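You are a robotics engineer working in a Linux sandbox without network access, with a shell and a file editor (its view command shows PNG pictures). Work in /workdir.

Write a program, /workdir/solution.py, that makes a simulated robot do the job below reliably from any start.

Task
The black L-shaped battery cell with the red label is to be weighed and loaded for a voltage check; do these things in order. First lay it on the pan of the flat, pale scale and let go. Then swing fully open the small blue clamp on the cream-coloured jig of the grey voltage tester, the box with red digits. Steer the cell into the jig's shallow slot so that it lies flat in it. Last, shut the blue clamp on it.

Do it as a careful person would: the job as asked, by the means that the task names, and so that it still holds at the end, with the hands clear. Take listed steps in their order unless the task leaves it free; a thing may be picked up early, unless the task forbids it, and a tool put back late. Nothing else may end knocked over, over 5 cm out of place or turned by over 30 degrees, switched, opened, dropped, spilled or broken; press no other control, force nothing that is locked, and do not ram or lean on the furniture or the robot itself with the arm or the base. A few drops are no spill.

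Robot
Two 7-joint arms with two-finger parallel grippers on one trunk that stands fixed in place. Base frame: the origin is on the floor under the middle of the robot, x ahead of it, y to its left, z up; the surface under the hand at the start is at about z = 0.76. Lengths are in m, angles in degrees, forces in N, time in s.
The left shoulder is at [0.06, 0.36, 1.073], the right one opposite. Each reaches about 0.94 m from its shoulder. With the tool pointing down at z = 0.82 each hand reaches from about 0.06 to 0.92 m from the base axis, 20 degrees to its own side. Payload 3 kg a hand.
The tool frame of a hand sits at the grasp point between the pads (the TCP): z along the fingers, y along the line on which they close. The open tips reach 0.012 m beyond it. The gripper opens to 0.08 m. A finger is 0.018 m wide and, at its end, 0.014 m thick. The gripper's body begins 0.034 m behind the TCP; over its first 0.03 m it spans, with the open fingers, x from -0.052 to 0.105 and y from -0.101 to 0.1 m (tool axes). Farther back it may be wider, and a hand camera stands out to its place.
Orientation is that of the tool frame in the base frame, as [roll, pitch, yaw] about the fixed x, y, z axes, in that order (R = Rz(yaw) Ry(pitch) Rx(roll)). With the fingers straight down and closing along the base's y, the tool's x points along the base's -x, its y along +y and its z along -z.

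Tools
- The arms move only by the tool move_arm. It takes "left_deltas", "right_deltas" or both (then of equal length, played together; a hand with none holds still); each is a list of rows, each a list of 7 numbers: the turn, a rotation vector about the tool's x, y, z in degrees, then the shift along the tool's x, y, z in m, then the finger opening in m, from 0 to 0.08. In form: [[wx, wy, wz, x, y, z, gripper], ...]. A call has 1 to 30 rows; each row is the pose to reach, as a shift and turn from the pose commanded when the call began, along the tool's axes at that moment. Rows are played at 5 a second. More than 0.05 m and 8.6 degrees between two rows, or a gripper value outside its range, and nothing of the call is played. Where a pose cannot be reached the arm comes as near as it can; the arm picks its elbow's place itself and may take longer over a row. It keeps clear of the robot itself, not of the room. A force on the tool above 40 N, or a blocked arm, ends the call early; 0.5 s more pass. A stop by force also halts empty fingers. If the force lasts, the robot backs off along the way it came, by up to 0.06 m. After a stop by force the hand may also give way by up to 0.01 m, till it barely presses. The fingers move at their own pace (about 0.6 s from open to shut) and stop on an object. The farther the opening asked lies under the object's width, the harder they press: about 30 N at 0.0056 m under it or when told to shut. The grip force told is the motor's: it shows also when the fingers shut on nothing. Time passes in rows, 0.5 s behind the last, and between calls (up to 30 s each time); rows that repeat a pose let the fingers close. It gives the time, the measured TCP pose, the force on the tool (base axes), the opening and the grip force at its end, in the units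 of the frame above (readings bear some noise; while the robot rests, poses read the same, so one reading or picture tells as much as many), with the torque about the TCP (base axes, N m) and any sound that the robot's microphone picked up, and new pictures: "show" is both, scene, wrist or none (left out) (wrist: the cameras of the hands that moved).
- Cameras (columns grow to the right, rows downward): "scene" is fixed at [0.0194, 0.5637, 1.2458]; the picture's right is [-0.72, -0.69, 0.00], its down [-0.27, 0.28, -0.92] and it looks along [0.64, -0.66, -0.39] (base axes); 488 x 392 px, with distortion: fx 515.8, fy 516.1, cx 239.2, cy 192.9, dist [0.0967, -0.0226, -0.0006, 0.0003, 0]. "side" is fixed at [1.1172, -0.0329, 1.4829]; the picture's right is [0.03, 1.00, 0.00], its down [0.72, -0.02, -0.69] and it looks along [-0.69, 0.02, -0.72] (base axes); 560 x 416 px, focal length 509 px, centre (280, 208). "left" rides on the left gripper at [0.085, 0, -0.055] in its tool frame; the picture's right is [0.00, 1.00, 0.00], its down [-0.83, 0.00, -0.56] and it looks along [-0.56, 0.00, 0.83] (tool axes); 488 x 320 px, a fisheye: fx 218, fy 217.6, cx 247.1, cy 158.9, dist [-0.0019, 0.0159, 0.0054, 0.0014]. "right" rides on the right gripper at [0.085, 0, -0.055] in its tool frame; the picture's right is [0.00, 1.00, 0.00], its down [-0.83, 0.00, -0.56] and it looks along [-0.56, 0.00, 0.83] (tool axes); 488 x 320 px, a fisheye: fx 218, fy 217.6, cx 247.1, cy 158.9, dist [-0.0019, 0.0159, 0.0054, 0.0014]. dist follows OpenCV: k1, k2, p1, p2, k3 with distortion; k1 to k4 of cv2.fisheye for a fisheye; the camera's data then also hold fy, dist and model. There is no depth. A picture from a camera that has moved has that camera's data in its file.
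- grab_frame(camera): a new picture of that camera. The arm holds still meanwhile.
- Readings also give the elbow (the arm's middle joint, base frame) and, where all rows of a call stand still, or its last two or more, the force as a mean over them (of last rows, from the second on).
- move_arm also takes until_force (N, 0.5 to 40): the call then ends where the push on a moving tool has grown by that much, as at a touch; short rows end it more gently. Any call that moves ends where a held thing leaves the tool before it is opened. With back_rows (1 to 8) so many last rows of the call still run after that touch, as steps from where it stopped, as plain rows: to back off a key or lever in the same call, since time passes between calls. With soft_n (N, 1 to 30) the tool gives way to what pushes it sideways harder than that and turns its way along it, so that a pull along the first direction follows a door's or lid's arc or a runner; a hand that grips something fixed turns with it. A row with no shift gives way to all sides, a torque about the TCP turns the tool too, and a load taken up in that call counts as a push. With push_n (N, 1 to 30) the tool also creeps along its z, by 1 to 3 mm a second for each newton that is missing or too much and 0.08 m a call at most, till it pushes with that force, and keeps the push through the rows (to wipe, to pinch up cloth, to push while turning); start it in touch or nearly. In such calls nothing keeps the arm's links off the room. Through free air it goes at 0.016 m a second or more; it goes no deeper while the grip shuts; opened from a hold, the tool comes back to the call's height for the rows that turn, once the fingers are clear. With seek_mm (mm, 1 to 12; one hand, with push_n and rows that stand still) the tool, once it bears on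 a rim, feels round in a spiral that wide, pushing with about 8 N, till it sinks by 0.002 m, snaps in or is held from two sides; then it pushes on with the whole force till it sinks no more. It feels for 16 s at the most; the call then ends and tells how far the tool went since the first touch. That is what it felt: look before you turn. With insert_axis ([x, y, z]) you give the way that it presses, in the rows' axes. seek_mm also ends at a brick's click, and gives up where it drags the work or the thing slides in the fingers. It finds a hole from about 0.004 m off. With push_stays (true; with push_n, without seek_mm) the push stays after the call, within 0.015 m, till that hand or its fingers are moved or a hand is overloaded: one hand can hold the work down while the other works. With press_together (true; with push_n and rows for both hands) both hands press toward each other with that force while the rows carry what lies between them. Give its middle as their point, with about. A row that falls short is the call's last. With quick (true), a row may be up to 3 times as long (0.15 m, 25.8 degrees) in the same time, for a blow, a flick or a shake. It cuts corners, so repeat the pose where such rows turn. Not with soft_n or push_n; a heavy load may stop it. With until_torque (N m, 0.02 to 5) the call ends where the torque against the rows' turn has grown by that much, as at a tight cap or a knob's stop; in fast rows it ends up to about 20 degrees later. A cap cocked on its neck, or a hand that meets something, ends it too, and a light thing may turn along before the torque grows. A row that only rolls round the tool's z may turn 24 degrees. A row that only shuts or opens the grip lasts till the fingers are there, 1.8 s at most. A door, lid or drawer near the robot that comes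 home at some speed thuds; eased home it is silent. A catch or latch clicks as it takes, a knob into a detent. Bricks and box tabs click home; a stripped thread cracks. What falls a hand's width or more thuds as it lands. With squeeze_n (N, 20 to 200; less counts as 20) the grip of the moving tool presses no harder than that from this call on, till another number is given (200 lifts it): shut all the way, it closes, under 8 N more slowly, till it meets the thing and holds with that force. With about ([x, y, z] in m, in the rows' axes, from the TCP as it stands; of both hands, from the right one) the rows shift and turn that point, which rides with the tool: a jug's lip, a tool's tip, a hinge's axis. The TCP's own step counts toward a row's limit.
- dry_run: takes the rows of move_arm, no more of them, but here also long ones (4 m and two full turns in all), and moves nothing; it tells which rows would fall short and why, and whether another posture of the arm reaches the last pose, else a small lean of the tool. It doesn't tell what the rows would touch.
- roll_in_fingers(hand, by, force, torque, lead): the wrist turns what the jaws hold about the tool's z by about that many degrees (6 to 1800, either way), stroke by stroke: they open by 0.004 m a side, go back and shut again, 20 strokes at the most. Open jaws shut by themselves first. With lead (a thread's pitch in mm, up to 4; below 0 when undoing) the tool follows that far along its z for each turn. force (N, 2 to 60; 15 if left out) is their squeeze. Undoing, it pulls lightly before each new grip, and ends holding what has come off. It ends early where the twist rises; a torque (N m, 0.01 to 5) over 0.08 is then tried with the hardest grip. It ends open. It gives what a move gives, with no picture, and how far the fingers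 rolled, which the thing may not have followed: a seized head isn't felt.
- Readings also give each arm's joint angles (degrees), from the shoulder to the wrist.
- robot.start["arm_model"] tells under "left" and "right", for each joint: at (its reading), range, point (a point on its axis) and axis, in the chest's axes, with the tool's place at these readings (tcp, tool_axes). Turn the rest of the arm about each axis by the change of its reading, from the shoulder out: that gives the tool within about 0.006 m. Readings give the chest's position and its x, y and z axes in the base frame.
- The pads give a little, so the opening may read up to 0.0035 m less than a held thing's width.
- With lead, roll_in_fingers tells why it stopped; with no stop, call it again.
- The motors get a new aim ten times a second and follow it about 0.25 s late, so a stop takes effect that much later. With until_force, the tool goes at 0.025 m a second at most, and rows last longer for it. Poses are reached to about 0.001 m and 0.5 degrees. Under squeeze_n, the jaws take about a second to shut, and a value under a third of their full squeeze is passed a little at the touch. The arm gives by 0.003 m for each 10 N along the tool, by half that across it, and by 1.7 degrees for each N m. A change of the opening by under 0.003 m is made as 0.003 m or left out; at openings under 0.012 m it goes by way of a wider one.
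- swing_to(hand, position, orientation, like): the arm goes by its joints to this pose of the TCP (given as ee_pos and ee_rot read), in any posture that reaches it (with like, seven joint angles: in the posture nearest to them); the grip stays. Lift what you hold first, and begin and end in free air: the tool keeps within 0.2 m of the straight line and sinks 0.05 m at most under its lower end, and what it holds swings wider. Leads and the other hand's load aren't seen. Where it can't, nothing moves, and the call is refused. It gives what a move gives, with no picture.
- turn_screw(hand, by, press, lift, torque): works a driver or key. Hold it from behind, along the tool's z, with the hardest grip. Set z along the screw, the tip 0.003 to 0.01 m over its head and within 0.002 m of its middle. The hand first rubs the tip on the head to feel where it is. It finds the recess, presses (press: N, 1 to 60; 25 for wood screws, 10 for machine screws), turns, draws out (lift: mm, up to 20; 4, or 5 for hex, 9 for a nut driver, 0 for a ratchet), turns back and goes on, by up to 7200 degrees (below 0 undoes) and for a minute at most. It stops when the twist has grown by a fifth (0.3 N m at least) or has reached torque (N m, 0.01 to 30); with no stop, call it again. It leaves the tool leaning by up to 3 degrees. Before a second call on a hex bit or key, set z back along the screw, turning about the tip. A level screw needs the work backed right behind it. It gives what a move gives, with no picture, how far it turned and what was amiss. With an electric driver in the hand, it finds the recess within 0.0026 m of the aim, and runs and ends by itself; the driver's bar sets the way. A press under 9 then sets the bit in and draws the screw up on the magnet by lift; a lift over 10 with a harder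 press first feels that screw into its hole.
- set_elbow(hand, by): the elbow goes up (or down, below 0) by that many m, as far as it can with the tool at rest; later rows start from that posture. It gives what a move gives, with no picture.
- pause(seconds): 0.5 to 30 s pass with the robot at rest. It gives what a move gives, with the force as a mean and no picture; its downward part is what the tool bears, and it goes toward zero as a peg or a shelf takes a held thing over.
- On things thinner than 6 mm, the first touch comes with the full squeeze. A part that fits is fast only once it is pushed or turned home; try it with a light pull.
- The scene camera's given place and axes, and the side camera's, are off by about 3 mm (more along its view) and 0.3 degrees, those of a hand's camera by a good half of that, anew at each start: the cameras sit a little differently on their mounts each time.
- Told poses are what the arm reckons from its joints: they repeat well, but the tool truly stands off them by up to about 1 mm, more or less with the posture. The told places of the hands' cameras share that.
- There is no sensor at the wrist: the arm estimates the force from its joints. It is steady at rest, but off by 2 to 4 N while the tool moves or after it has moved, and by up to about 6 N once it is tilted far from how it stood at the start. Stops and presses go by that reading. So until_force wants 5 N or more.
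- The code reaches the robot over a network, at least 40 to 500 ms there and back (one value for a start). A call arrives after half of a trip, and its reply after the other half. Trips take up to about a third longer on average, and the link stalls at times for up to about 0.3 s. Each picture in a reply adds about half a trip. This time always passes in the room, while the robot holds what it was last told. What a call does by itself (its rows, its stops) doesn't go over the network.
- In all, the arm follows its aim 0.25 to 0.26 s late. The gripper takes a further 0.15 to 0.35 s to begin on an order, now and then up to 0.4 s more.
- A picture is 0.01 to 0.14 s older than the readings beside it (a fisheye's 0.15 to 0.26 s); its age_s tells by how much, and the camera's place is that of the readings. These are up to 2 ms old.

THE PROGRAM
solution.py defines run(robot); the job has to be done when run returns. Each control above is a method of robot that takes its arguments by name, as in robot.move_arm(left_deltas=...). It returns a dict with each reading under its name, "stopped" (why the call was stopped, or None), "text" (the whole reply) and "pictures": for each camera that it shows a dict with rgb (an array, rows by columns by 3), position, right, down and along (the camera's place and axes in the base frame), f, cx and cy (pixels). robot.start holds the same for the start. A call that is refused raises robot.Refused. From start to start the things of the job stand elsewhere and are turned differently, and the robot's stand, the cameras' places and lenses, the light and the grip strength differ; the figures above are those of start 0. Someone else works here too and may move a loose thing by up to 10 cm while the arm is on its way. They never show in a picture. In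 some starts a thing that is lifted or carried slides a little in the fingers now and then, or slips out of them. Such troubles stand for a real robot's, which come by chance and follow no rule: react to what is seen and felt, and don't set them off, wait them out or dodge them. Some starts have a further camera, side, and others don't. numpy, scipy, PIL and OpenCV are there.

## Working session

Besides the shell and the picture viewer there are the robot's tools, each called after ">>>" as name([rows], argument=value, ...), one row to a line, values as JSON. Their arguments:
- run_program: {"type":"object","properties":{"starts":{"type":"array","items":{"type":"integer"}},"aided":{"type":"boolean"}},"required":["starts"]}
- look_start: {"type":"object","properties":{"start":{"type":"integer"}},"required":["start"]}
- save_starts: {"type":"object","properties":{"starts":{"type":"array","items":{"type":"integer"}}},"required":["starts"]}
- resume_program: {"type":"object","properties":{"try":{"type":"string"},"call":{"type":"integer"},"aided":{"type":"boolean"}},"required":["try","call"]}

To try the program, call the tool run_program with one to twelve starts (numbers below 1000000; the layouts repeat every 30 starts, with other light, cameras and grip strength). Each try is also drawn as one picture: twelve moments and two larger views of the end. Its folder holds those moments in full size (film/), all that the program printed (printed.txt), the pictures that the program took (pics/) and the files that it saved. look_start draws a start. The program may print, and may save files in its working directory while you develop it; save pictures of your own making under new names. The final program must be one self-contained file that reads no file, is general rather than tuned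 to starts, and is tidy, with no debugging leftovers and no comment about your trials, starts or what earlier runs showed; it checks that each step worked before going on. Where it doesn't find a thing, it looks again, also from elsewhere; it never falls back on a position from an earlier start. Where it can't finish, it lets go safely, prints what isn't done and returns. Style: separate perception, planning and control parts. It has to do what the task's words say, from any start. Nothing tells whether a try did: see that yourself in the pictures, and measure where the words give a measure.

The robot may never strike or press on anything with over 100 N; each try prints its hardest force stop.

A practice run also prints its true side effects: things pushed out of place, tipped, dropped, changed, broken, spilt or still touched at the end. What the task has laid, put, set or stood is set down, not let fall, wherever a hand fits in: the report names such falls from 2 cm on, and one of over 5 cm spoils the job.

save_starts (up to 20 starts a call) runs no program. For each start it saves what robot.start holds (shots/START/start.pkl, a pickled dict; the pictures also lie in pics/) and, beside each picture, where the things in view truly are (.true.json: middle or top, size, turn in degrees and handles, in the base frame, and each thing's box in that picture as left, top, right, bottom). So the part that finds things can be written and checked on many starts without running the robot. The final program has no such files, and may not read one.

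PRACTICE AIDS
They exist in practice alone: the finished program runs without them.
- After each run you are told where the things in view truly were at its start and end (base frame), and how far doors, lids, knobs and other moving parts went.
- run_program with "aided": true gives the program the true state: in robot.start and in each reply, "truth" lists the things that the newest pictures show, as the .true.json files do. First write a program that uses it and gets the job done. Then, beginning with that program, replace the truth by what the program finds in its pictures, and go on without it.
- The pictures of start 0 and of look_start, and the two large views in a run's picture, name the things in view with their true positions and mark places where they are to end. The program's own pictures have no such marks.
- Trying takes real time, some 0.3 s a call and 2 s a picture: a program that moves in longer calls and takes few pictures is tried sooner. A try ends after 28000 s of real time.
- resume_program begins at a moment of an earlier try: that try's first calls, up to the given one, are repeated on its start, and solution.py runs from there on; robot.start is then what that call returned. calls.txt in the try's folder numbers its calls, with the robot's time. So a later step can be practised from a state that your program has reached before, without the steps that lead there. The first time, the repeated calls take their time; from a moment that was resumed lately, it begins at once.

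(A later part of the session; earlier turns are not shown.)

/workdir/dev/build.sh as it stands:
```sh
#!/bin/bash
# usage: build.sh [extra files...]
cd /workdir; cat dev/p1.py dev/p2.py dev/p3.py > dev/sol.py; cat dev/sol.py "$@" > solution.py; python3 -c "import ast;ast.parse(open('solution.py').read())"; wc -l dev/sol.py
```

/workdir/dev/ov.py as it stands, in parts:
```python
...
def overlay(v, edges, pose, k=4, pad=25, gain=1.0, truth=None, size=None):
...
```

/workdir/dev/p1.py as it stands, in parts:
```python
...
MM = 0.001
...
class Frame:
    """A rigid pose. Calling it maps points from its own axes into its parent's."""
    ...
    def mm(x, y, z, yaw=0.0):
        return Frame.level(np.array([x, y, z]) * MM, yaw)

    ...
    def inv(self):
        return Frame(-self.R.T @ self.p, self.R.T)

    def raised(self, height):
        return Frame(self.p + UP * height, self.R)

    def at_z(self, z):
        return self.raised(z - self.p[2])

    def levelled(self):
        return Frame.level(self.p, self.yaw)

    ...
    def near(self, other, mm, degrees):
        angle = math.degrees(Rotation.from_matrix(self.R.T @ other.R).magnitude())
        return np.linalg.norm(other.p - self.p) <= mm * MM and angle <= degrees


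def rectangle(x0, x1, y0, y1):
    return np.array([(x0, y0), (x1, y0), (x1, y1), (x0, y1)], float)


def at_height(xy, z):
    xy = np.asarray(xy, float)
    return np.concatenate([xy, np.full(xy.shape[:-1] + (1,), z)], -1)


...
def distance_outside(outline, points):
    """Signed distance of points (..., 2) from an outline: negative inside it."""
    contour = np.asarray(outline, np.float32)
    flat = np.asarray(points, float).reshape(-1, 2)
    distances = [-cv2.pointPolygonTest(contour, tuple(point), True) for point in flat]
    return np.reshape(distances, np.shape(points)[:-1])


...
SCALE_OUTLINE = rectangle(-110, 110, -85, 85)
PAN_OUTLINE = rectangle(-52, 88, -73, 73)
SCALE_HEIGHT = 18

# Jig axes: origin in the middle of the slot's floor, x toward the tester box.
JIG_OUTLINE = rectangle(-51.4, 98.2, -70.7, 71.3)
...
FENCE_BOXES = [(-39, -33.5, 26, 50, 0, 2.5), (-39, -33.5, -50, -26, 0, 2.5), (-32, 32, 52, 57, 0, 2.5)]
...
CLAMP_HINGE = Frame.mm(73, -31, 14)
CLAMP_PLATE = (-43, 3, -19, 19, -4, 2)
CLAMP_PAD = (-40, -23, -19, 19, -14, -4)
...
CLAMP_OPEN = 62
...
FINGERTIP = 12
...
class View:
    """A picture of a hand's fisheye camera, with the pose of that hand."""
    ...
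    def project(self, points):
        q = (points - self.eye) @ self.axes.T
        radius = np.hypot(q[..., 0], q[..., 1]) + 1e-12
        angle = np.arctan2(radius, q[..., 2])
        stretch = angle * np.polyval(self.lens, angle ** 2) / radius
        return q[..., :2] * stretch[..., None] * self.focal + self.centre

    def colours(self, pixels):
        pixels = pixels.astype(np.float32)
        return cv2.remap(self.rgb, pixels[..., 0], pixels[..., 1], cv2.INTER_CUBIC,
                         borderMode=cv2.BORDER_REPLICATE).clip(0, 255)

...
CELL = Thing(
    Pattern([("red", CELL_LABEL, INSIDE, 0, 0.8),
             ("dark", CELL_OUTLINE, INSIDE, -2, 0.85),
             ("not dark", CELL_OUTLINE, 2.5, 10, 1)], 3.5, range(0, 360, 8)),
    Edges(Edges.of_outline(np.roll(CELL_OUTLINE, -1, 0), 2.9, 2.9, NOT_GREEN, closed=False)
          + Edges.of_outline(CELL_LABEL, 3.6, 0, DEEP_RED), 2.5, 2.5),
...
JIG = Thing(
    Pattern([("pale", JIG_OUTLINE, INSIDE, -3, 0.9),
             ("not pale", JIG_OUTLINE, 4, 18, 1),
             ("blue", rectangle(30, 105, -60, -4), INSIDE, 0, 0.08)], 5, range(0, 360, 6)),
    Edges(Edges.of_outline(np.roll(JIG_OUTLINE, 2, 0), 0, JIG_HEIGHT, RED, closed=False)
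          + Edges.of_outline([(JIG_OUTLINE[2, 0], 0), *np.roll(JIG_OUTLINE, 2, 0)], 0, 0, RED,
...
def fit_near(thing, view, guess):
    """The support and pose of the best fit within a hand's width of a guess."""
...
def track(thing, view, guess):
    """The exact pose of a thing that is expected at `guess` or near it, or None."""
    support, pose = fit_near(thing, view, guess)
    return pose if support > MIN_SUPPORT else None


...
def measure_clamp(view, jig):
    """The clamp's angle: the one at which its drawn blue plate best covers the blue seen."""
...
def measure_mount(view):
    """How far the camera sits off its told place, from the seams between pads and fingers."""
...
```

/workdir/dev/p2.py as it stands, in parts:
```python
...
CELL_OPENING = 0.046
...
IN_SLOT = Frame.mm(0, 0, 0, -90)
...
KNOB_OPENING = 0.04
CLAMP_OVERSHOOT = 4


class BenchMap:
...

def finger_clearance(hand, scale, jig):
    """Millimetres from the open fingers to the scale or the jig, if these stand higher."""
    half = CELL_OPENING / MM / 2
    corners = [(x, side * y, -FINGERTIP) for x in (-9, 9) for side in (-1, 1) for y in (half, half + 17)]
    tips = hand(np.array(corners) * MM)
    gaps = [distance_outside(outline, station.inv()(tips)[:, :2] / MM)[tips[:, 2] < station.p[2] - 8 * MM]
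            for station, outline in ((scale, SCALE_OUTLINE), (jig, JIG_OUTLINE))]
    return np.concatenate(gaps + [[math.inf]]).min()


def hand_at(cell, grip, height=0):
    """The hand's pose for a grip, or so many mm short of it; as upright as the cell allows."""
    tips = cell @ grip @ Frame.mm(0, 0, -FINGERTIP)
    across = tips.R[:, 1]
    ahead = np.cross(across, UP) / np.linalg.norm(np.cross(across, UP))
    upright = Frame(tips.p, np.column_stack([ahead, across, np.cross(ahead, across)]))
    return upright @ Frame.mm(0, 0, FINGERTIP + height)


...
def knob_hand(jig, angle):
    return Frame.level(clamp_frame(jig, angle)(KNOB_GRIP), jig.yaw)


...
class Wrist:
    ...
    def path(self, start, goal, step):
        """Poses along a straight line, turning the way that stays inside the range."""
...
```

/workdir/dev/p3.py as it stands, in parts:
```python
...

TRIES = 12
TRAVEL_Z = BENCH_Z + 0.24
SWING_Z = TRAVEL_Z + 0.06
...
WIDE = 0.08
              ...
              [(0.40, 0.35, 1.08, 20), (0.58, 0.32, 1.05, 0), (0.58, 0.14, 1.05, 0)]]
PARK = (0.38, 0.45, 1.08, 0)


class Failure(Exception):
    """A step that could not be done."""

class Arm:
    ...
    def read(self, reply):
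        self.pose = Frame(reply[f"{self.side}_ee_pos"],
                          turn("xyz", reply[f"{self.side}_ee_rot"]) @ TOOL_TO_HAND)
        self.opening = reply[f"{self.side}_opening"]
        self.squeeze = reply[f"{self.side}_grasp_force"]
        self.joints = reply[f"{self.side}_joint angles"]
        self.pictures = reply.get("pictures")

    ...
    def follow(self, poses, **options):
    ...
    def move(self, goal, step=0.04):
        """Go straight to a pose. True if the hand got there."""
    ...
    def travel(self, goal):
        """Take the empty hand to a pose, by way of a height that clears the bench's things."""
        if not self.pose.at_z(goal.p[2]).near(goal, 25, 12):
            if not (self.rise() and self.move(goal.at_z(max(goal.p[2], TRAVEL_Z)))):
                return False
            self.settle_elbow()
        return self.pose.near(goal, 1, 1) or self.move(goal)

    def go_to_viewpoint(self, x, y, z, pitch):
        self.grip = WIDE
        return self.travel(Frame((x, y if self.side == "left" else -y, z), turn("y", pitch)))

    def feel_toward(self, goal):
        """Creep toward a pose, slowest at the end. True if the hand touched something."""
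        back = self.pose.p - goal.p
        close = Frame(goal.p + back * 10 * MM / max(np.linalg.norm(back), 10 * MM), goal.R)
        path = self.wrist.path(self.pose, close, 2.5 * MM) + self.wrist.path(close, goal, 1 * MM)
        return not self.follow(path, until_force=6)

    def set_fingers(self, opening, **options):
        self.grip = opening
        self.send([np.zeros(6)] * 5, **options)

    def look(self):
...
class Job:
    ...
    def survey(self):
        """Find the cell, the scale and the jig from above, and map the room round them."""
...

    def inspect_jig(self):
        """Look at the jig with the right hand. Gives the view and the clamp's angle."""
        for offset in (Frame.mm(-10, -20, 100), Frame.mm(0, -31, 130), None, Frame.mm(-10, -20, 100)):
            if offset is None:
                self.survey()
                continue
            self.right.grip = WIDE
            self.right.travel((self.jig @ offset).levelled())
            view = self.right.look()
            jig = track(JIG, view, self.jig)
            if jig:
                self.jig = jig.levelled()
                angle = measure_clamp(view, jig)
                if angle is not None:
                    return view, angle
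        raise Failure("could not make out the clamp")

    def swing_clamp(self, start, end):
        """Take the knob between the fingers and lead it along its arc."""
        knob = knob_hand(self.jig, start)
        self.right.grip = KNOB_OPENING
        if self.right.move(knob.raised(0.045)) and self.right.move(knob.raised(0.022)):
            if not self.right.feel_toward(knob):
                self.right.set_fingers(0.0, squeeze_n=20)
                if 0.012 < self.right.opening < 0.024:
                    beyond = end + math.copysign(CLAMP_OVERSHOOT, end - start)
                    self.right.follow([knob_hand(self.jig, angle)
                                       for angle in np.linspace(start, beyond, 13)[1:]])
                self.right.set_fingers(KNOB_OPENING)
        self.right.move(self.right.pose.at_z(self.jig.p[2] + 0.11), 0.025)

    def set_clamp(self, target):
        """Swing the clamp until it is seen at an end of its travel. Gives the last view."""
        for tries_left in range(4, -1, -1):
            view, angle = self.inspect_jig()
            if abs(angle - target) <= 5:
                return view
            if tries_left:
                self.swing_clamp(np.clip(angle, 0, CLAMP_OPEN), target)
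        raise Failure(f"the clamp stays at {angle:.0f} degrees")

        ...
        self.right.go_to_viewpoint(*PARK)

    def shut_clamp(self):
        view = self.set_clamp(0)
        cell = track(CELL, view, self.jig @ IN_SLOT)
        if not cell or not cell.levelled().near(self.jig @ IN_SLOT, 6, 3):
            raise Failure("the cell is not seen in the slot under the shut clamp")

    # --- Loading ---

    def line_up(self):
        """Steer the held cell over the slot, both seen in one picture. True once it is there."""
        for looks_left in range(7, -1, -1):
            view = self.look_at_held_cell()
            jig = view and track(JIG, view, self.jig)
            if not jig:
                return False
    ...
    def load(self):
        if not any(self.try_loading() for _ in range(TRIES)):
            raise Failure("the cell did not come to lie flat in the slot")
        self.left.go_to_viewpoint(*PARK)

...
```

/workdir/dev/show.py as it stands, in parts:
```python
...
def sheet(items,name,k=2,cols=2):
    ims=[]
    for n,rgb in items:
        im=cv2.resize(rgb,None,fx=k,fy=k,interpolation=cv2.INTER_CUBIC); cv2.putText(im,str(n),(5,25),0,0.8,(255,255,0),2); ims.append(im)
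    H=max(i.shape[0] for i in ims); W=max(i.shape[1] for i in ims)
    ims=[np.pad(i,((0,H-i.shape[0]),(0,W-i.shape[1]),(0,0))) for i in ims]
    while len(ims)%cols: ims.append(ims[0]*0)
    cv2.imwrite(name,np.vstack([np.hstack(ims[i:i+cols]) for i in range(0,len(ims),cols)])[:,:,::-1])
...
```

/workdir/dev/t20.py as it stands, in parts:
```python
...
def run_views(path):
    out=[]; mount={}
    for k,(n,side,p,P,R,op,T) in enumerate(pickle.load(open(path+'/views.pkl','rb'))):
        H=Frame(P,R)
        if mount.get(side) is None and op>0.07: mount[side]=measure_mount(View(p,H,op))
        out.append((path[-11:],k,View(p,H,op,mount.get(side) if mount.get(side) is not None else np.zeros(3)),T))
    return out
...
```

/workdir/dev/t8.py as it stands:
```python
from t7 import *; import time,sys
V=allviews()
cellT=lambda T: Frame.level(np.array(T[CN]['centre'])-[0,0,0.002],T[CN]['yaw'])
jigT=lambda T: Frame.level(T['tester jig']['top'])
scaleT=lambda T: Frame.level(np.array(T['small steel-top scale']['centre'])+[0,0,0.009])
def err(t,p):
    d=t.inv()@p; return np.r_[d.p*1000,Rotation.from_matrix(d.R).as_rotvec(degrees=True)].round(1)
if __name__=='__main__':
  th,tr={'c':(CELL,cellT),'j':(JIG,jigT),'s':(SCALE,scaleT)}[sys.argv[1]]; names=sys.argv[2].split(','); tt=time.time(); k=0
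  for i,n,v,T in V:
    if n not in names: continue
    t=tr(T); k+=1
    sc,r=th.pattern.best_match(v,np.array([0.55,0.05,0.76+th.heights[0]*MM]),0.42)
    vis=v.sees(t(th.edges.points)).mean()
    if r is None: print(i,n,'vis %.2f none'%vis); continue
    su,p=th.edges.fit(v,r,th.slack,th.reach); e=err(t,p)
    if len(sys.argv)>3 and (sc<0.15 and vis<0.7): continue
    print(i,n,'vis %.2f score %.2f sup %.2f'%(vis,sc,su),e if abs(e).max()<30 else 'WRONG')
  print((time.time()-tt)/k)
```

```bash
cd /workdir; grep -v "^   #.* [lr] n" runs/012_start4/log.txt | cut -c1-200 | sed -n 1,140p
```

```text
> survey
   #2 look right v0 [450.2 -200.0 1079.8 y-0.0 t19.9] TRUE [0.481, -0.105, 0.762] y99.0 t0
< measure_mount -> [ 3.5 -0.3 -2.3] (0.0s)
   #4 look right v1 [480.1 -200.4 1080.4 y0.0 t2.8] TRUE [0.481, -0.105, 0.762] y99.0 t0
   #7 look left v2 [450.1 199.7 1080.1 y0.1 t20.0] TRUE [0.481, -0.105, 0.762] y99.0 t0
< measure_mount -> [0.3 1.1 1.7] (0.0s)
   #9 look left v3 [479.7 200.0 1080.1 y-0.1 t2.9] TRUE [0.481, -0.105, 0.762] y99.0 t0
< find cell -> [480.6 -106.7 759.9 y99.2 t0.0] (10.0s)
< find scale -> [698.6 173.5 778.4 y-0.0 t0.0] (1.9s)
< find jig -> [649.2 -181.1 779.6 y0.2 t0.0] (2.8s)
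< survey -> None (15.1s)
> try_weighing
> pick
< choose_grip [480.6 -106.7 759.9 y99.2 t0.0] [698.6 173.5 778.4 y-0.0 t0.0] [649.2 -181.1 779.6 y0.2 t0.0] -> 1 (0.0s)
   #13 look left v4 [494.1 -112.4 851.9 y-81.1 t0.2] TRUE [0.481, -0.105, 0.762] y99.0 t0
< track_lying_cell [480.6 -106.7 759.9 y99.2 t0.0] -> [481.4 -104.3 760.2 y99.0 t0.0] (0.5s)
   #15 look left v5 [495.2 -109.9 798.8 y-81.1 t0.2] TRUE [0.481, -0.105, 0.762] y99.0 t0
< track_lying_cell [481.4 -104.3 760.2 y99.0 t0.0] -> [481.7 -104.9 760.2 y98.8 t0.0] (0.5s)
   #21 look left v6 [495.2 -110.3 804.4 y-81.0 t0.1] TRUE [0.481, -0.105, 0.794] y99.0 t0
< track_held_cell [-7.8 -12.5 -12.7 y179.8 t0.1] -> [482.5 -105.4 791.5 y98.8 t0.7] (0.3s)
< pick -> True (1.4s)
> put_aside
   #24 look left v7 [454.7 -121.2 805.5 y176.1 t0.3] TRUE [0.463, -0.109, 0.795] y-4.0 t0
< track_held_cell [-6.8 -11.8 -12.9 y179.8 t0.8] -> [464.0 -110.7 792.5 y-3.8 t1.1] (0.3s)
< lower [462.0 -110.0 760.0 y-3.9 t0.0] -> -0.9914960056408573 (0.0s)
< put_aside -> None (0.3s)
> pick
< choose_grip [462.0 -110.0 760.0 y-3.9 t0.0] [698.6 173.5 778.4 y-0.0 t0.0] [649.2 -181.1 779.6 y0.2 t0.0] -> 0 (0.0s)
   #32 look left v8 [452.6 -122.3 852.0 y-3.6 t0.3] TRUE [0.461, -0.109, 0.762] y-4.0 t0
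< track_lying_cell [462.0 -110.0 760.0 y-3.9 t0.0] -> [460.7 -109.0 759.8 y-3.5 t0.0] (0.6s)
   #34 look left v9 [452.7 -121.3 798.4 y-3.6 t0.2] TRUE [0.461, -0.109, 0.762] y-4.0 t0
< track_lying_cell [460.7 -109.0 759.8 y-3.5 t0.0] -> [461.2 -109.0 759.8 y-3.9 t0.0] (0.6s)
   #40 look left v10 [453.5 -120.4 804.2 y-4.0 t0.1] TRUE [0.461, -0.109, 0.794] y-4.0 t0
< track_held_cell [6.7 12.0 -13.0 y0.1 t0.2] -> [461.5 -108.5 791.8 y-4.2 t0.3] (0.3s)
< pick -> True (1.4s)
   #43 look left v11 [704.0 179.6 804.1 y-89.7 t0.4] TRUE [0.716, 0.172, 0.794] y-90.0 t1
< track_held_cell [7.1 12.4 -12.4 y-0.2 t0.3] -> [717.7 172.8 792.1 y-89.9 t0.6] (0.3s)
< track scale [698.6 173.5 778.4 y-0.0 t0.0] -> [701.2 174.9 778.1 y0.1 t0.1] (0.2s)
< lower [719.2 174.9 778.1 y-89.9 t0.0] -> 0.9907913154301173 (0.0s)
   #47 look left v12 [705.6 181.0 860.6 y-89.7 t0.6] TRUE [0.718, 0.174, 0.78] y-90.0 t0
< track_lying_cell [719.2 174.9 778.1 y-89.9 t0.0] -> [718.7 174.0 778.3 y-90.0 t0.0] (0.6s)
< track scale [701.2 174.9 778.1 y0.1 t0.0] -> [701.0 175.1 777.7 y0.1 t0.1] (0.1s)
< lies_on_pan [718.7 174.0 778.3 y-90.0 t0.0] [701.0 175.1 777.7 y0.1 t0.1] -> True (0.0s)
< try_weighing -> True (4.4s)
   #52 look right v13 [639.8 -201.4 879.5 y0.4 t0.4] TRUE [0.718, 0.174, 0.78] y-90.0 t0
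< track jig [649.2 -181.1 779.6 y0.2 t0.0] -> [649.7 -179.9 778.8 y0.2 t0.2] (0.2s)
< measure_clamp [649.7 -179.9 778.8 y0.2 t0.2] -> 3.0 (0.0s)
> swing_clamp
< swing_clamp 3.0 62 -> None (0.0s)
   #64 look right v14 [639.3 -199.5 878.4 y0.1 t0.1] TRUE [0.718, 0.174, 0.78] y-90.0 t0
< track jig [649.7 -179.9 778.8 y0.2 t0.0] -> [649.6 -179.9 779.2 y0.2 t0.2] (0.3s)
< measure_clamp [649.6 -179.9 779.2 y0.2 t0.2] -> 62.0 (0.0s)
> try_loading
> pick
< choose_grip [718.7 174.0 778.3 y-90.0 t0.0] [701.2 174.9 778.1 y0.1 t0.0] [649.6 -179.9 779.2 y0.2 t0.0] -> 0 (0.0s)
   #69 look left v15 [706.1 181.7 870.4 y-90.2 t0.2] TRUE [0.718, 0.174, 0.78] y-90.0 t0
< track_lying_cell [718.7 174.0 778.3 y-90.0 t0.0] -> [718.7 173.7 778.1 y-90.1 t0.0] (0.7s)
   #71 look left v16 [707.0 181.7 815.6 y-90.2 t0.4] TRUE [0.655, 0.199, 0.78] y-91.0 t0
< track_lying_cell [718.7 173.7 778.1 y-90.1 t0.0] -> [656.5 198.9 778.4 y-91.3 t0.0] (1.0s)
< pick -> False (1.8s)
> pick
< choose_grip [656.5 198.9 778.4 y-91.3 t0.0] [701.2 174.9 778.1 y0.1 t0.0] [649.6 -179.9 779.2 y0.2 t0.0] -> 2 (0.0s)
   #75 look left v17 [672.9 168.6 870.7 y-1.2 t0.2] TRUE [0.655, 0.199, 0.78] y-91.0 t0
< track_lying_cell [656.5 198.9 778.4 y-91.3 t0.0] -> [655.6 198.6 778.0 y-91.2 t0.0] (0.8s)
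   #77 look left v18 [673.2 168.2 815.7 y-1.2 t0.2] TRUE [0.655, 0.199, 0.78] y-91.0 t0
< track_lying_cell [655.6 198.6 778.0 y-91.2 t0.0] -> [655.4 198.7 778.2 y-91.2 t0.0] (0.7s)
   #83 look left v19 [672.6 169.2 804.4 y-1.5 t0.3] TRUE [0.655, 0.199, 0.794] y-91.0 t1
< track_held_cell [-18.3 29.1 -12.5 y-89.6 t0.4] -> [655.9 200.9 791.5 y-88.0 t2.9] (0.9s)
< pick -> True (2.5s)
> put_aside
   #86 look left v20 [460.0 134.6 806.9 y-26.3 t0.1] TRUE [0.457, 0.169, 0.796] y-116.0 t0
< track_held_cell [-17.5 31.3 -12.9 y-86.5 t2.9] -> [457.3 169.9 794.8 y-116.4 t0.7] (0.4s)
< lower [458.0 170.0 760.0 y-113.1 t0.0] -> 0.3223319563833149 (0.0s)
< put_aside -> None (0.4s)
> pick
< choose_grip [458.0 170.0 760.0 y-113.1 t0.0] [701.2 174.9 778.1 y0.1 t0.0] [649.6 -179.9 779.2 y0.2 t0.0] -> 0 (0.0s)
   #93 look left v21 [449.8 181.7 851.9 y-113.1 t0.0] TRUE [0.457, 0.17, 0.762] y-113.0 t0
< track_lying_cell [458.0 170.0 760.0 y-113.1 t0.0] -> [458.1 170.2 760.1 y-113.2 t0.0] (0.6s)
   #95 look left v22 [449.3 182.3 798.5 y-113.1 t0.0] TRUE [0.457, 0.17, 0.762] y-113.0 t0
< track_lying_cell [458.1 170.2 760.1 y-113.2 t0.0] -> [458.1 169.4 760.3 y-113.2 t0.0] (0.7s)
   #101 look left v23 [449.6 180.9 803.7 y-113.1 t0.1] TRUE [0.458, 0.169, 0.793] y-113.0 t0
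< track_held_cell [7.4 12.7 -12.5 y-0.1 t0.1] -> [458.8 168.5 790.9 y-113.6 t0.3] (0.3s)
< pick -> True (1.7s)
   #106 look left v24 [636.2 -172.6 804.6 y-89.5 t0.1] TRUE [0.648, -0.18, 0.794] y-90.0 t0
< track_held_cell [7.8 13.3 -12.7 y-0.5 t0.2] -> [649.9 -180.2 792.4 y-89.7 t0.4] (0.4s)
> line_up
   #107 look left v25 [636.2 -172.6 804.6 y-89.5 t0.1] TRUE [0.648, -0.18, 0.794] y-90.0 t0
< track_held_cell [7.8 13.7 -12.2 y-0.2 t0.3] -> [649.9 -180.2 792.5 y-89.7 t0.3] (0.3s)
< track jig [649.6 -179.9 779.2 y0.2 t0.0] -> [651.5 -179.8 778.4 y0.1 t0.4] (0.2s)
   #109 look left v26 [637.8 -172.2 797.6 y-89.5 t0.4] TRUE [0.65, -0.18, 0.787] y-90.0 t0
< track_held_cell [7.7 13.7 -12.0 y-0.2 t0.3] -> [651.1 -179.9 785.2 y-89.9 t0.3] (0.4s)
< track jig [651.5 -179.8 778.4 y0.1 t0.0] -> [651.2 -179.7 778.2 y0.1 t0.4] (0.3s)
< line_up -> True (1.3s)
< lower [651.2 -179.7 778.2 y-89.9 t0.0] -> 0.8450396126693516 (0.0s)
   #113 look left v27 [637.2 -171.7 860.7 y-89.5 t0.3] TRUE [0.65, -0.18, 0.78] y-90.0 t0
< track jig [651.2 -179.7 778.2 y0.1 t0.0] -> [651.3 -179.3 778.6 y-0.0 t0.1] (0.7s)
< track_lying_cell [651.2 -179.7 778.2 y-89.9 t0.0] -> [650.8 -179.3 779.6 y-90.0 t0.0] (1.7s)
< lies_in_slot [650.8 -179.3 779.6 y-90.0 t0.0] [651.3 -179.3 778.6 y-0.0 t0.1] -> True (0.0s)
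< try_loading -> True (10.4s)
   #120 look right v28 [641.0 -199.4 878.8 y0.1 t0.3] TRUE [0.65, -0.18, 0.78] y-90.0 t0
< track jig [651.2 -179.7 778.2 y0.1 t0.0] -> [650.1 -179.9 778.8 y0.2 t0.1] (0.3s)
< measure_clamp [650.1 -179.9 778.8 y0.2 t0.1] -> 62.0 (0.0s)
> swing_clamp
< swing_clamp 62.0 0 -> None (0.0s)
   #132 look right v29 [639.4 -200.5 878.1 y-0.1 t0.2] TRUE [0.65, -0.18, 0.78] y-90.0 t0
< track jig [650.1 -179.9 778.8 y0.2 t0.0] -> [649.9 -180.0 778.8 y0.2 t0.2] (0.3s)
< measure_clamp [649.9 -180.0 778.8 y0.2 t0.2] -> 3.0 (0.0s)
< track cell [649.9 -180.0 778.8 y-89.8 t0.0] -> [649.7 -180.9 779.3 y-89.8 t0.1] (0.5s)
> withdraw
< withdraw -> None (0.0s)
```

```bash
cd /workdir/dev; cat > t22.py <<'EOF'
from t20 import *
import sys
V=run_views('/workdir/runs/012_start4')
ims=[]
for k,c in ((3,(0.7,0.175,0.778)),(15,(0.7,0.175,0.778)),(17,(0.7,0.175,0.778))):
    v=V[k][2]; steps=np.arange(-0.15,0.15,0.0005)
    P=at_height(np.stack(np.meshgrid(steps,steps,indexing='ij'),-1),0)+c
    im=v.colours(v.project(P))[::-1,::-1].astype(np.uint8).copy()
    for m in range(-100,101,50):
        q=int(300-m*2); cv2.line(im,(q,0),(q,8),(255,255,0)); cv2.line(im,(0,q),(8,q),(255,255,0))
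    ims.append(im)
cv2.imwrite('../v/scale_top.png',np.hstack(ims)[...,::-1])
EOF
python3 t22.py; grep -h -A14 "tare" /workdir/shots/0/pics/*side*.true.json | head -40
```

```text
{"time_s": 0.0, "things": [{"name": "red-flagged battery cell", "centre": [0.5, -0.006, 0.762], "size": [0.098, 0.061, 0.004], "yaw": -119.0, "tilt": 0, "foot_top_z": [0.76, 0.764], "box": [252, 215, 306, 246]}, {"name": "small steel-top scale pan", "top": [0.718, 0.225, 0.778], "size": [0.146, 0.14], "yaw": -90.0}, {"name": "blue tester clamp", "centre": [0.698, -0.161, 0.796], "handles": [[0.687, -0.161, 0.815]], "moves": "turns", "axis": [0.0, 1.0, 0.0], "pivot": [0.723, -0.161, 0.792], "now": -0.0, "shut_open": [0.0, 62.0], "box": [173, 300, 201, 336]}, {"name": "tester jig", "top": [0.65, -0.13, 0.778], "size": [0.101, 0.064], "yaw": -90.0}, {"name": "gauge zero key", "centre": [0.62, 0.05, 0.921], "handles": [[0.615, 0.05, 0.921]], "moves": "slides", "axis": [1.0, 0.0, 0.0], "now": -0.0, "shut_open": [0.0, 0.002]}, {"name": "orange gauge lifter", "centre": [0.638, 0.075, 0.828], "handles": [[0.638, 0.092, 0.835]], "moves": "slides", "axis": [0.0, 0.0, 1.0], "now": -0.0, "shut_open": [0.0, 0.02], "box": [315, 265, 357, 290]}, {"name": "small steel-top scale tare button", "centre": [0.614, 0.17, 0.779], "handles": [[0.614, 0.17, 0.781]], "moves": "slides", "axis": [0.0, 0.0, -1.0], "now": -0.0, "shut_open": [0.0, 0.002], "box": [383, 272, 394, 281]}, {"name": "thickness gauge", "centre": [0.675, 0.05, 0.855], "size": [0.13, 0.15, 0.19], "yaw": -90.0, "tilt": 0, "foot_top_z": [0.76, 0.95], "box": [279, 222, 369, 360]}, {"name": "battery cell", "centre": [0.524, -0.523, 0.862], "size": [0.098, 0.061, 0.004], "yaw": -89.0, "tilt": 0, "foot_top_z": [0.86, 0.864], "box": [0, 199, 8, 215]}, {"name":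 "cell tabs", "centre": [0.562, -0.553, 0.863], "moves": "turns", "axis": [0.02, -1.0, 0.0], "pivot": [0.555, -0.522, 0.862], "now": 17.4, "shut_open": [0.0, 20.0]}, {"name": "cell tabs", "centre": [0.518, -0.051, 0.762], "moves": "turns", "axis": [-0.48, -0.88, 0.0], "pivot": [0.527, -0.021, 0.762], "now": -0.0, "shut_open": [0.0, 20.0], "box": [250, 237, 267, 247]}, {"name": "small steel-top scale", "centre": [0.7, 0.225, 0.769], "size": [0.17, 0.22, 0.018], "yaw": -90.0, "tilt": 0, "foot_top_z": [0.76, 0.778], "box": [370, 265, 506, 391]}, {"name": "cell tabs", "centre": [0.463, -0.555, 0.863], "moves": "turns", "axis": [0.03, -1.0, 0.0], "pivot": [0.456, -0.524, 0.862], "now": 17.4, "shut_open": [0.0, 20.0]}, {"name": "battery cell", "centre": [0.425, -0.525, 0.862], "size": [0.098, 0.061, 0.004], "yaw": -88.0, "tilt": 0, "foot_top_z": [0.86, 0.864], "box": [0, 161, 23, 175]}, {"name": "battery cell", "centre": [0.666, -0.515, 0.767], "size": [0.098, 0.061, 0.004], "yaw": -88.0, "tilt": 0, "foot_top_z": [0.765, 0.769], "box": [0, 300, 7, 319]}, {"name": "tester power switch", "centre": [0.737, -0.078, 0.801], "handles": [[0.735, -0.078, 0.802]], "moves": "turns", "axis": [0.0, 1.0, 0.0], "pivot": [0.749, -0.078, 0.796], "now": 22.0, "shut_open": [-22.0, 22.0]}]}
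```

View /workdir/v/scale_top.png

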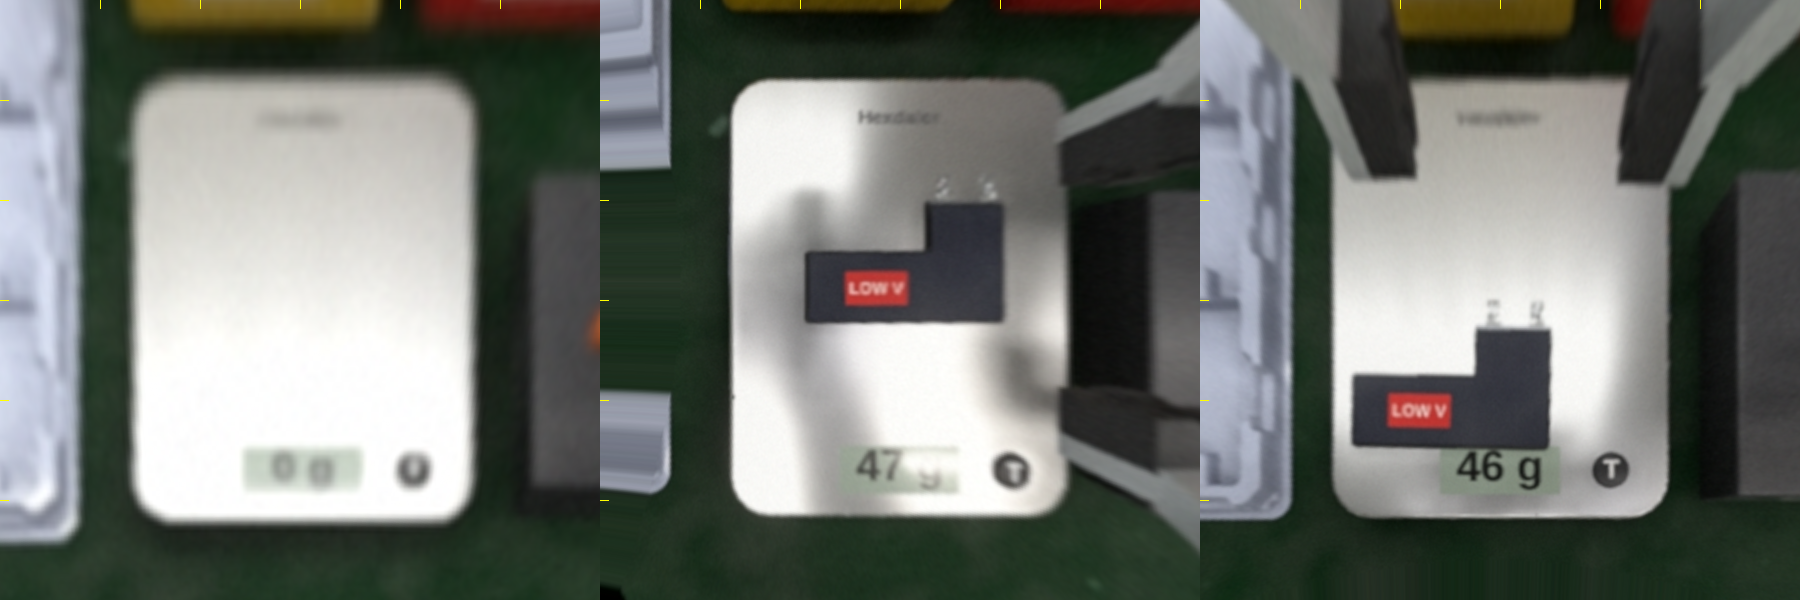

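```bash
cd /workdir/dev; cat > t23.py <<'EOF'
from t8 import *
import p1
def run_views(path):
    out=[]; mount={}
    for k,(n,side,p,P,R,op,T) in enumerate(pickle.load(open(path+'/views.pkl','rb'))):
        H=Frame(P,R)
        if mount.get(side) is None and op>0.07: mount[side]=measure_mount(View(p,H,op))
        out.append((path.split('/')[-1],k,side,View(p,H,op,mount.get(side) if mount.get(side) is not None else np.zeros(3)),T))
    return out
if __name__=='__main__':
    C=[]
    for d in sorted(glob.glob('/workdir/runs/009_*')+glob.glob('/workdir/runs/012_*')):
        for r,k,side,v,T in run_views(d):
            if side=='right' and v.hand.p[2]<0.95:
                j=track(JIG,v,jigT(T)); C.append((r,k,v,j,T['blue tester clamp']['now']))
    for plate in [(-43,3,-19,19,-4,2),(-43,3,-19,19,-3,3),(-43,3,-19,19,-2,3),(-43,3,-19,19,-4,4),(-43,3,-19,19,-2,4),(-41,3,-19,19,-4,2),(-43,6,-19,19,-4,2),(-43,6,-19,19,-3,3),(-42,5,-19,19,-2,4)]:
        p1.CLAMP_PLATE=plate
        e=np.array([(p1.measure_clamp(v,j) or 0)-now for r,k,v,j,now in C]); sh=np.array([c[4]<10 for c in C])
        print(plate,'shut',e[sh].mean().round(1),e[sh].min().round(1),e[sh].max().round(1),'open',e[~sh].mean().round(1),e[~sh].min(),e[~sh].max())
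EOF
python3 t23.py
```

```text
(-43, 3, -19, 19, -4, 2) shut 3.2 2.2 5.0 open -0.0 -0.8999999999999986 0.10000000000000142
(-43, 3, -19, 19, -3, 3) shut 2.2 1.0 4.0 open -0.6 -0.8999999999999986 0.10000000000000142
(-43, 3, -19, 19, -2, 3) shut 1.0 -0.8 3.0 open -0.6 -0.8999999999999986 0.10000000000000142
(-43, 3, -19, 19, -4, 4) shut 3.2 2.2 5.0 open -1.1 -1.8999999999999986 -0.8999999999999986
(-43, 3, -19, 19, -2, 4) shut 1.0 -0.8 3.0 open -1.1 -1.8999999999999986 -0.8999999999999986
(-41, 3, -19, 19, -4, 2) shut 0.8 -0.8 3.0 open 0.4 0.10000000000000142 1.1000000000000014
(-43, 6, -19, 19, -4, 2) shut 3.2 2.2 5.0 open -0.2 -0.8999999999999986 0.10000000000000142
(-43, 6, -19, 19, -3, 3) shut 2.2 1.0 4.0 open -0.6 -0.8999999999999986 0.10000000000000142
(-42, 5, -19, 19, -2, 4) shut -0.1 -1.0 2.0 open -0.7 -0.8999999999999986 0.10000000000000142
```

```bash
cd /workdir; python3 - <<'EOF'
s=open('dev/p1.py').read()
s=s.replace("CLAMP_PLATE = (-43, 3, -19, 19, -4, 2)","CLAMP_PLATE = (-42, 5, -19, 19, -2, 3)")
s=s.replace("SCALE_HEIGHT = 18\n","TARE_BUTTON = rectangle(-95, -77, -64, -46)\nSCALE_HEIGHT = 18\n")
open('dev/p1.py','w').write(s)

s=open('dev/p2.py').read()
old=s[s.index('def finger_clearance'):s.index('def hand_at')]
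new='''def finger_clearance(hand, scale, jig):
    """Millimetres from the open fingers to the tare button, or to a station that stands higher."""
    half = CELL_OPENING / MM / 2
    sides = [side * y for side in (-1, 1) for y in (half - 5, half + 6, half + 17)]
    tips = hand(np.array([(x, y, -FINGERTIP) for x in (-9, 0, 9) for y in sides]) * MM)
    gaps = []
    for station, outline, under in ((scale, TARE_BUTTON, math.inf), (scale, SCALE_OUTLINE, -8),
                                    (jig, JIG_OUTLINE, -8)):
        points = station.inv()(tips) / MM
        gaps += list(distance_outside(outline, points[:, :2])[points[:, 2] < under])
    return min(gaps)


'''
s=s.replace(old,new)
s=s.replace("CLAMP_OVERSHOOT = 4\n","CLAMP_OVERSHOOT = 4\nCLAMP_TOLERANCE = 5\n")
open('dev/p2.py','w').write(s)

s=open('dev/p3.py').read()
old=s[s.index('    def inspect_jig'):s.index('    # --- Loading ---')]
new='''    def inspect_jig(self):
        """Look at the jig with the right hand. Gives the view and the clamp's angle."""
        for surveyed in (False, True):
            if surveyed:
                self.survey()
            for offset in JIG_VIEWPOINTS:
                self.right.grip = WIDE
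                self.right.travel(self.jig @ offset)
                view = self.right.look()
                jig = track(JIG, view, self.jig)
                if jig:
                    self.jig = jig.levelled()
                    angle = measure_clamp(view, jig)
                    if angle is not None:
                        return view, angle
        raise Failure("could not make out the clamp")

    def swing_clamp(self, start, end):
        """Take the knob between the fingers and lead it along its arc."""
        start = np.clip(start, 0, CLAMP_OPEN)
        knob = knob_hand(self.jig, start)
        self.right.grip = KNOB_OPENING
        if self.right.move(knob.raised(0.045)) and self.right.move(knob.raised(0.022)):
            if not self.right.feel_toward(knob):
                self.right.set_fingers(0.0, squeeze_n=20)
                if 0.012 < self.right.opening < 0.024:
                    beyond = end + math.copysign(CLAMP_OVERSHOOT, end - start)
                    self.right.follow([knob_hand(self.jig, angle)
                                       for angle in np.linspace(start, beyond, 13)[1:]])
                self.right.set_fingers(KNOB_OPENING)
        self.right.move(self.right.pose.at_z(self.jig.p[2] + 0.11), 0.025)

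    def open_clamp(self):
        for _ in range(CLAMP_TRIES):
            _, angle = self.inspect_jig()
            if angle >= CLAMP_OPEN - CLAMP_TOLERANCE:
                self.right.go_to_viewpoint(*PARK)
                return
            self.swing_clamp(angle, CLAMP_OPEN)
        raise Failure("the clamp did not open fully")

    def shut_clamp(self):
        """Shut the clamp. If the cell has left the slot meanwhile, load it anew."""
        for _ in range(CLAMP_TRIES):
            view, angle = self.inspect_jig()
            self.cell = track(CELL, view, self.jig @ IN_SLOT)
            if not self.cell:
                self.survey()
                _, angle = self.inspect_jig()
            if not self.cell.levelled().near(self.jig @ IN_SLOT, 6, 4):
                self.open_clamp()
                self.load()
            elif angle > CLAMP_TOLERANCE:
                self.swing_clamp(angle, 0)
            else:
                return
        raise Failure("the clamp did not shut on the cell")

'''
s=s.replace(old,new)
s=s.replace("TRIES = 12\n","TRIES, CLAMP_TRIES = 12, 6\n")
s=s.replace("PARK = (0.38, 0.45, 1.08, 0)\n","PARK = (0.38, 0.45, 1.08, 0)\n\n# Viewpoints of the right hand, in jig axes.\nJIG_VIEWPOINTS = [Frame.mm(-10, -20, 100), Frame.mm(0, -31, 130)]\n")
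open('dev/p3.py','w').write(s)
EOF
dev/build.sh dev/dbg.py; cd dev; cat > t24.py <<'EOF'
from t23 import *
for d in sorted(glob.glob('/workdir/runs/009_*')+glob.glob('/workdir/runs/012_*')):
    out=[]
    for r,k,side,v,T in run_views(d):
        if side=='right' and v.hand.p[2]<0.95:
            j=track(JIG,v,jigT(T)); s='%.0f/%.0f'%(measure_clamp(v,j),T['blue tester clamp']['now'])
            if abs(T[CN]['centre'][1]-j.p[1])<0.01:
                slot=j.levelled()@Frame.mm(0,0,0,-90); su,c=fit_near(CELL,v,slot); s+=' sup %.2f %s'%(su,err(slot,c)[[0,1,2,5]])
            out.append(s)
    print(r,' | '.join(out))
EOF
python3 t24.py
```

```text
1089 dev/sol.py
009_start16 0/-0 | 61/62 | 61/62 sup 0.88 [-1.4  0.5  0.4  0.2] | 0/1 sup 0.89 [-1.4  0.6  0.4 -0. ]
009_start3 -1/-0 | 61/62 | 61/62 sup 0.77 [-0.6 -0.3  1.3  0.2] | 0/1 sup 0.81 [-0.8 -0.3  1.   0.1]
009_start7 1/-0 | 62/62 | 62/62 sup 0.88 [-1.6  0.7  0.5 -0.1] | 0/1 sup 0.92 [-1.3  0.5  0.9 -0.2]
009_start9 1/-0 | 62/62 | 62/62 sup 0.89 [-1.9  0.8  0.3 -0. ] | -1/1 sup 0.84 [-2.2  0.8 -0.1 -0.6]
012_start0 1/-0 | 62/62 | 62/62 sup 0.82 [0.6 0.1 0.5 0.3] | 0/1 sup 0.78 [ 0.9 -0.1  0.5  0.2]
012_start1 2/-0 | 62/62 | 61/62 sup 0.75 [-0.7  0.3  0.5 -0.3] | 0/1 sup 0.75 [-0.5  0.2  0.7 -0. ]
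012_start2 1/-0 | 62/62 | 62/62 sup 0.90 [ 0.1 -0.1  1.7  0.3] | 1/1 sup 0.87 [-0.1 -0.1  1.6  0.2]
012_start4 0/-0 | 62/62 | 62/62 sup 0.77 [-0.3 -0.1  0.5  0.1] | 0/1 sup 0.79 [ 0.9 -0.2  0.5 -0. ]
012_start5 2/-0 | 62/62 | 61/62 sup 0.89 [-2.   0.3  0.1 -0. ] | 0/1 sup 0.86 [-1.6  0.3  0.3  0.1]
012_start6 -1/-0 | 61/62 | 62/62 sup 0.86 [ 0.5 -0.2  0.8  0.1] | -1/1 sup 0.79 [ 1.  -0.1  0.5  0.2]
```

```bash
cd /workdir/dev; cat > t25.py <<'EOF'
from t23 import *; from ov import overlay; from show import sheet
items=[]
for d in sorted(glob.glob('/workdir/runs/009_*')+glob.glob('/workdir/runs/012_*')):
    out=[]
    for r,k,side,v,T in run_views(d):
        if CN in T and 'tester jig' in T and np.hypot(*(np.array(T[CN]['centre'])-T['tester jig']['top'])[:2])<0.004 and v.opening>0.04:
            j=track(JIG,v,jigT(T)); slot=j.levelled()@Frame.mm(0,0,0,-90); s0,c=fit_near(CELL,v,slot)
            v.blinds.append((j,FENCE_BOXES)); su,c=fit_near(CELL,v,slot); out.append(side[0]+' %.2f %.2f %s'%(s0,su,err(slot,c)[[0,1]]))
            if r in('012_start1','012_start4','009_start3') and len(out)<3: items.append((r+side,overlay(v,CELL.edges,c,size=520,gain=1.0)))
    print(r,' | '.join(out))
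sheet(items,'../v/a.png',1,3)
EOF
python3 t25.py
```

```text
009_start16 l 0.83 0.83 [-0.1  0.4] | r 0.88 0.88 [-1.4  0.5] | r 0.89 0.89 [-1.3  0.5]
009_start3 l 0.84 0.82 [-0.1 -0.1] | r 0.77 0.77 [-0.6 -0.3] | r 0.81 0.81 [-0.8 -0.3]
009_start7 l 0.86 0.86 [-0.3  0.7] | r 0.88 0.80 [-1.3  1. ] | r 0.92 0.92 [-1.3  0.5]
009_start9 l 0.96 0.96 [-0.4  0.5] | r 0.89 0.91 [-1.7  0.7] | r 0.84 0.83 [-1.5  0.9]
012_start0 l 0.86 0.86 [ 0.1 -0.4] | r 0.82 0.88 [ 0.3 -0.2] | r 0.78 0.82 [ 0.7 -0.4]
012_start1 l 0.89 0.89 [-0.   0.3] | r 0.75 0.75 [-0.7  0.3] | r 0.75 0.75 [-0.5  0.2]
012_start2 l 0.89 0.89 [0.3 0.3] | r 0.90 0.90 [ 0.1 -0.1] | r 0.87 0.87 [-0.1 -0.1]
012_start4 l 0.89 0.89 [-0.1 -0.5] | r 0.77 0.80 [ 0.5 -0.5] | r 0.79 0.80 [ 1.  -0.2]
012_start5 l 0.90 0.90 [-0.3  0.1] | r 0.89 0.88 [-1.9  0.3] | r 0.86 0.86 [-1.6  0.3]
012_start6 l 0.92 0.93 [ 0.1 -0.6] | r 0.86 0.85 [ 0.5 -0.2] | r 0.79 0.78 [ 0.8 -0.1]
```

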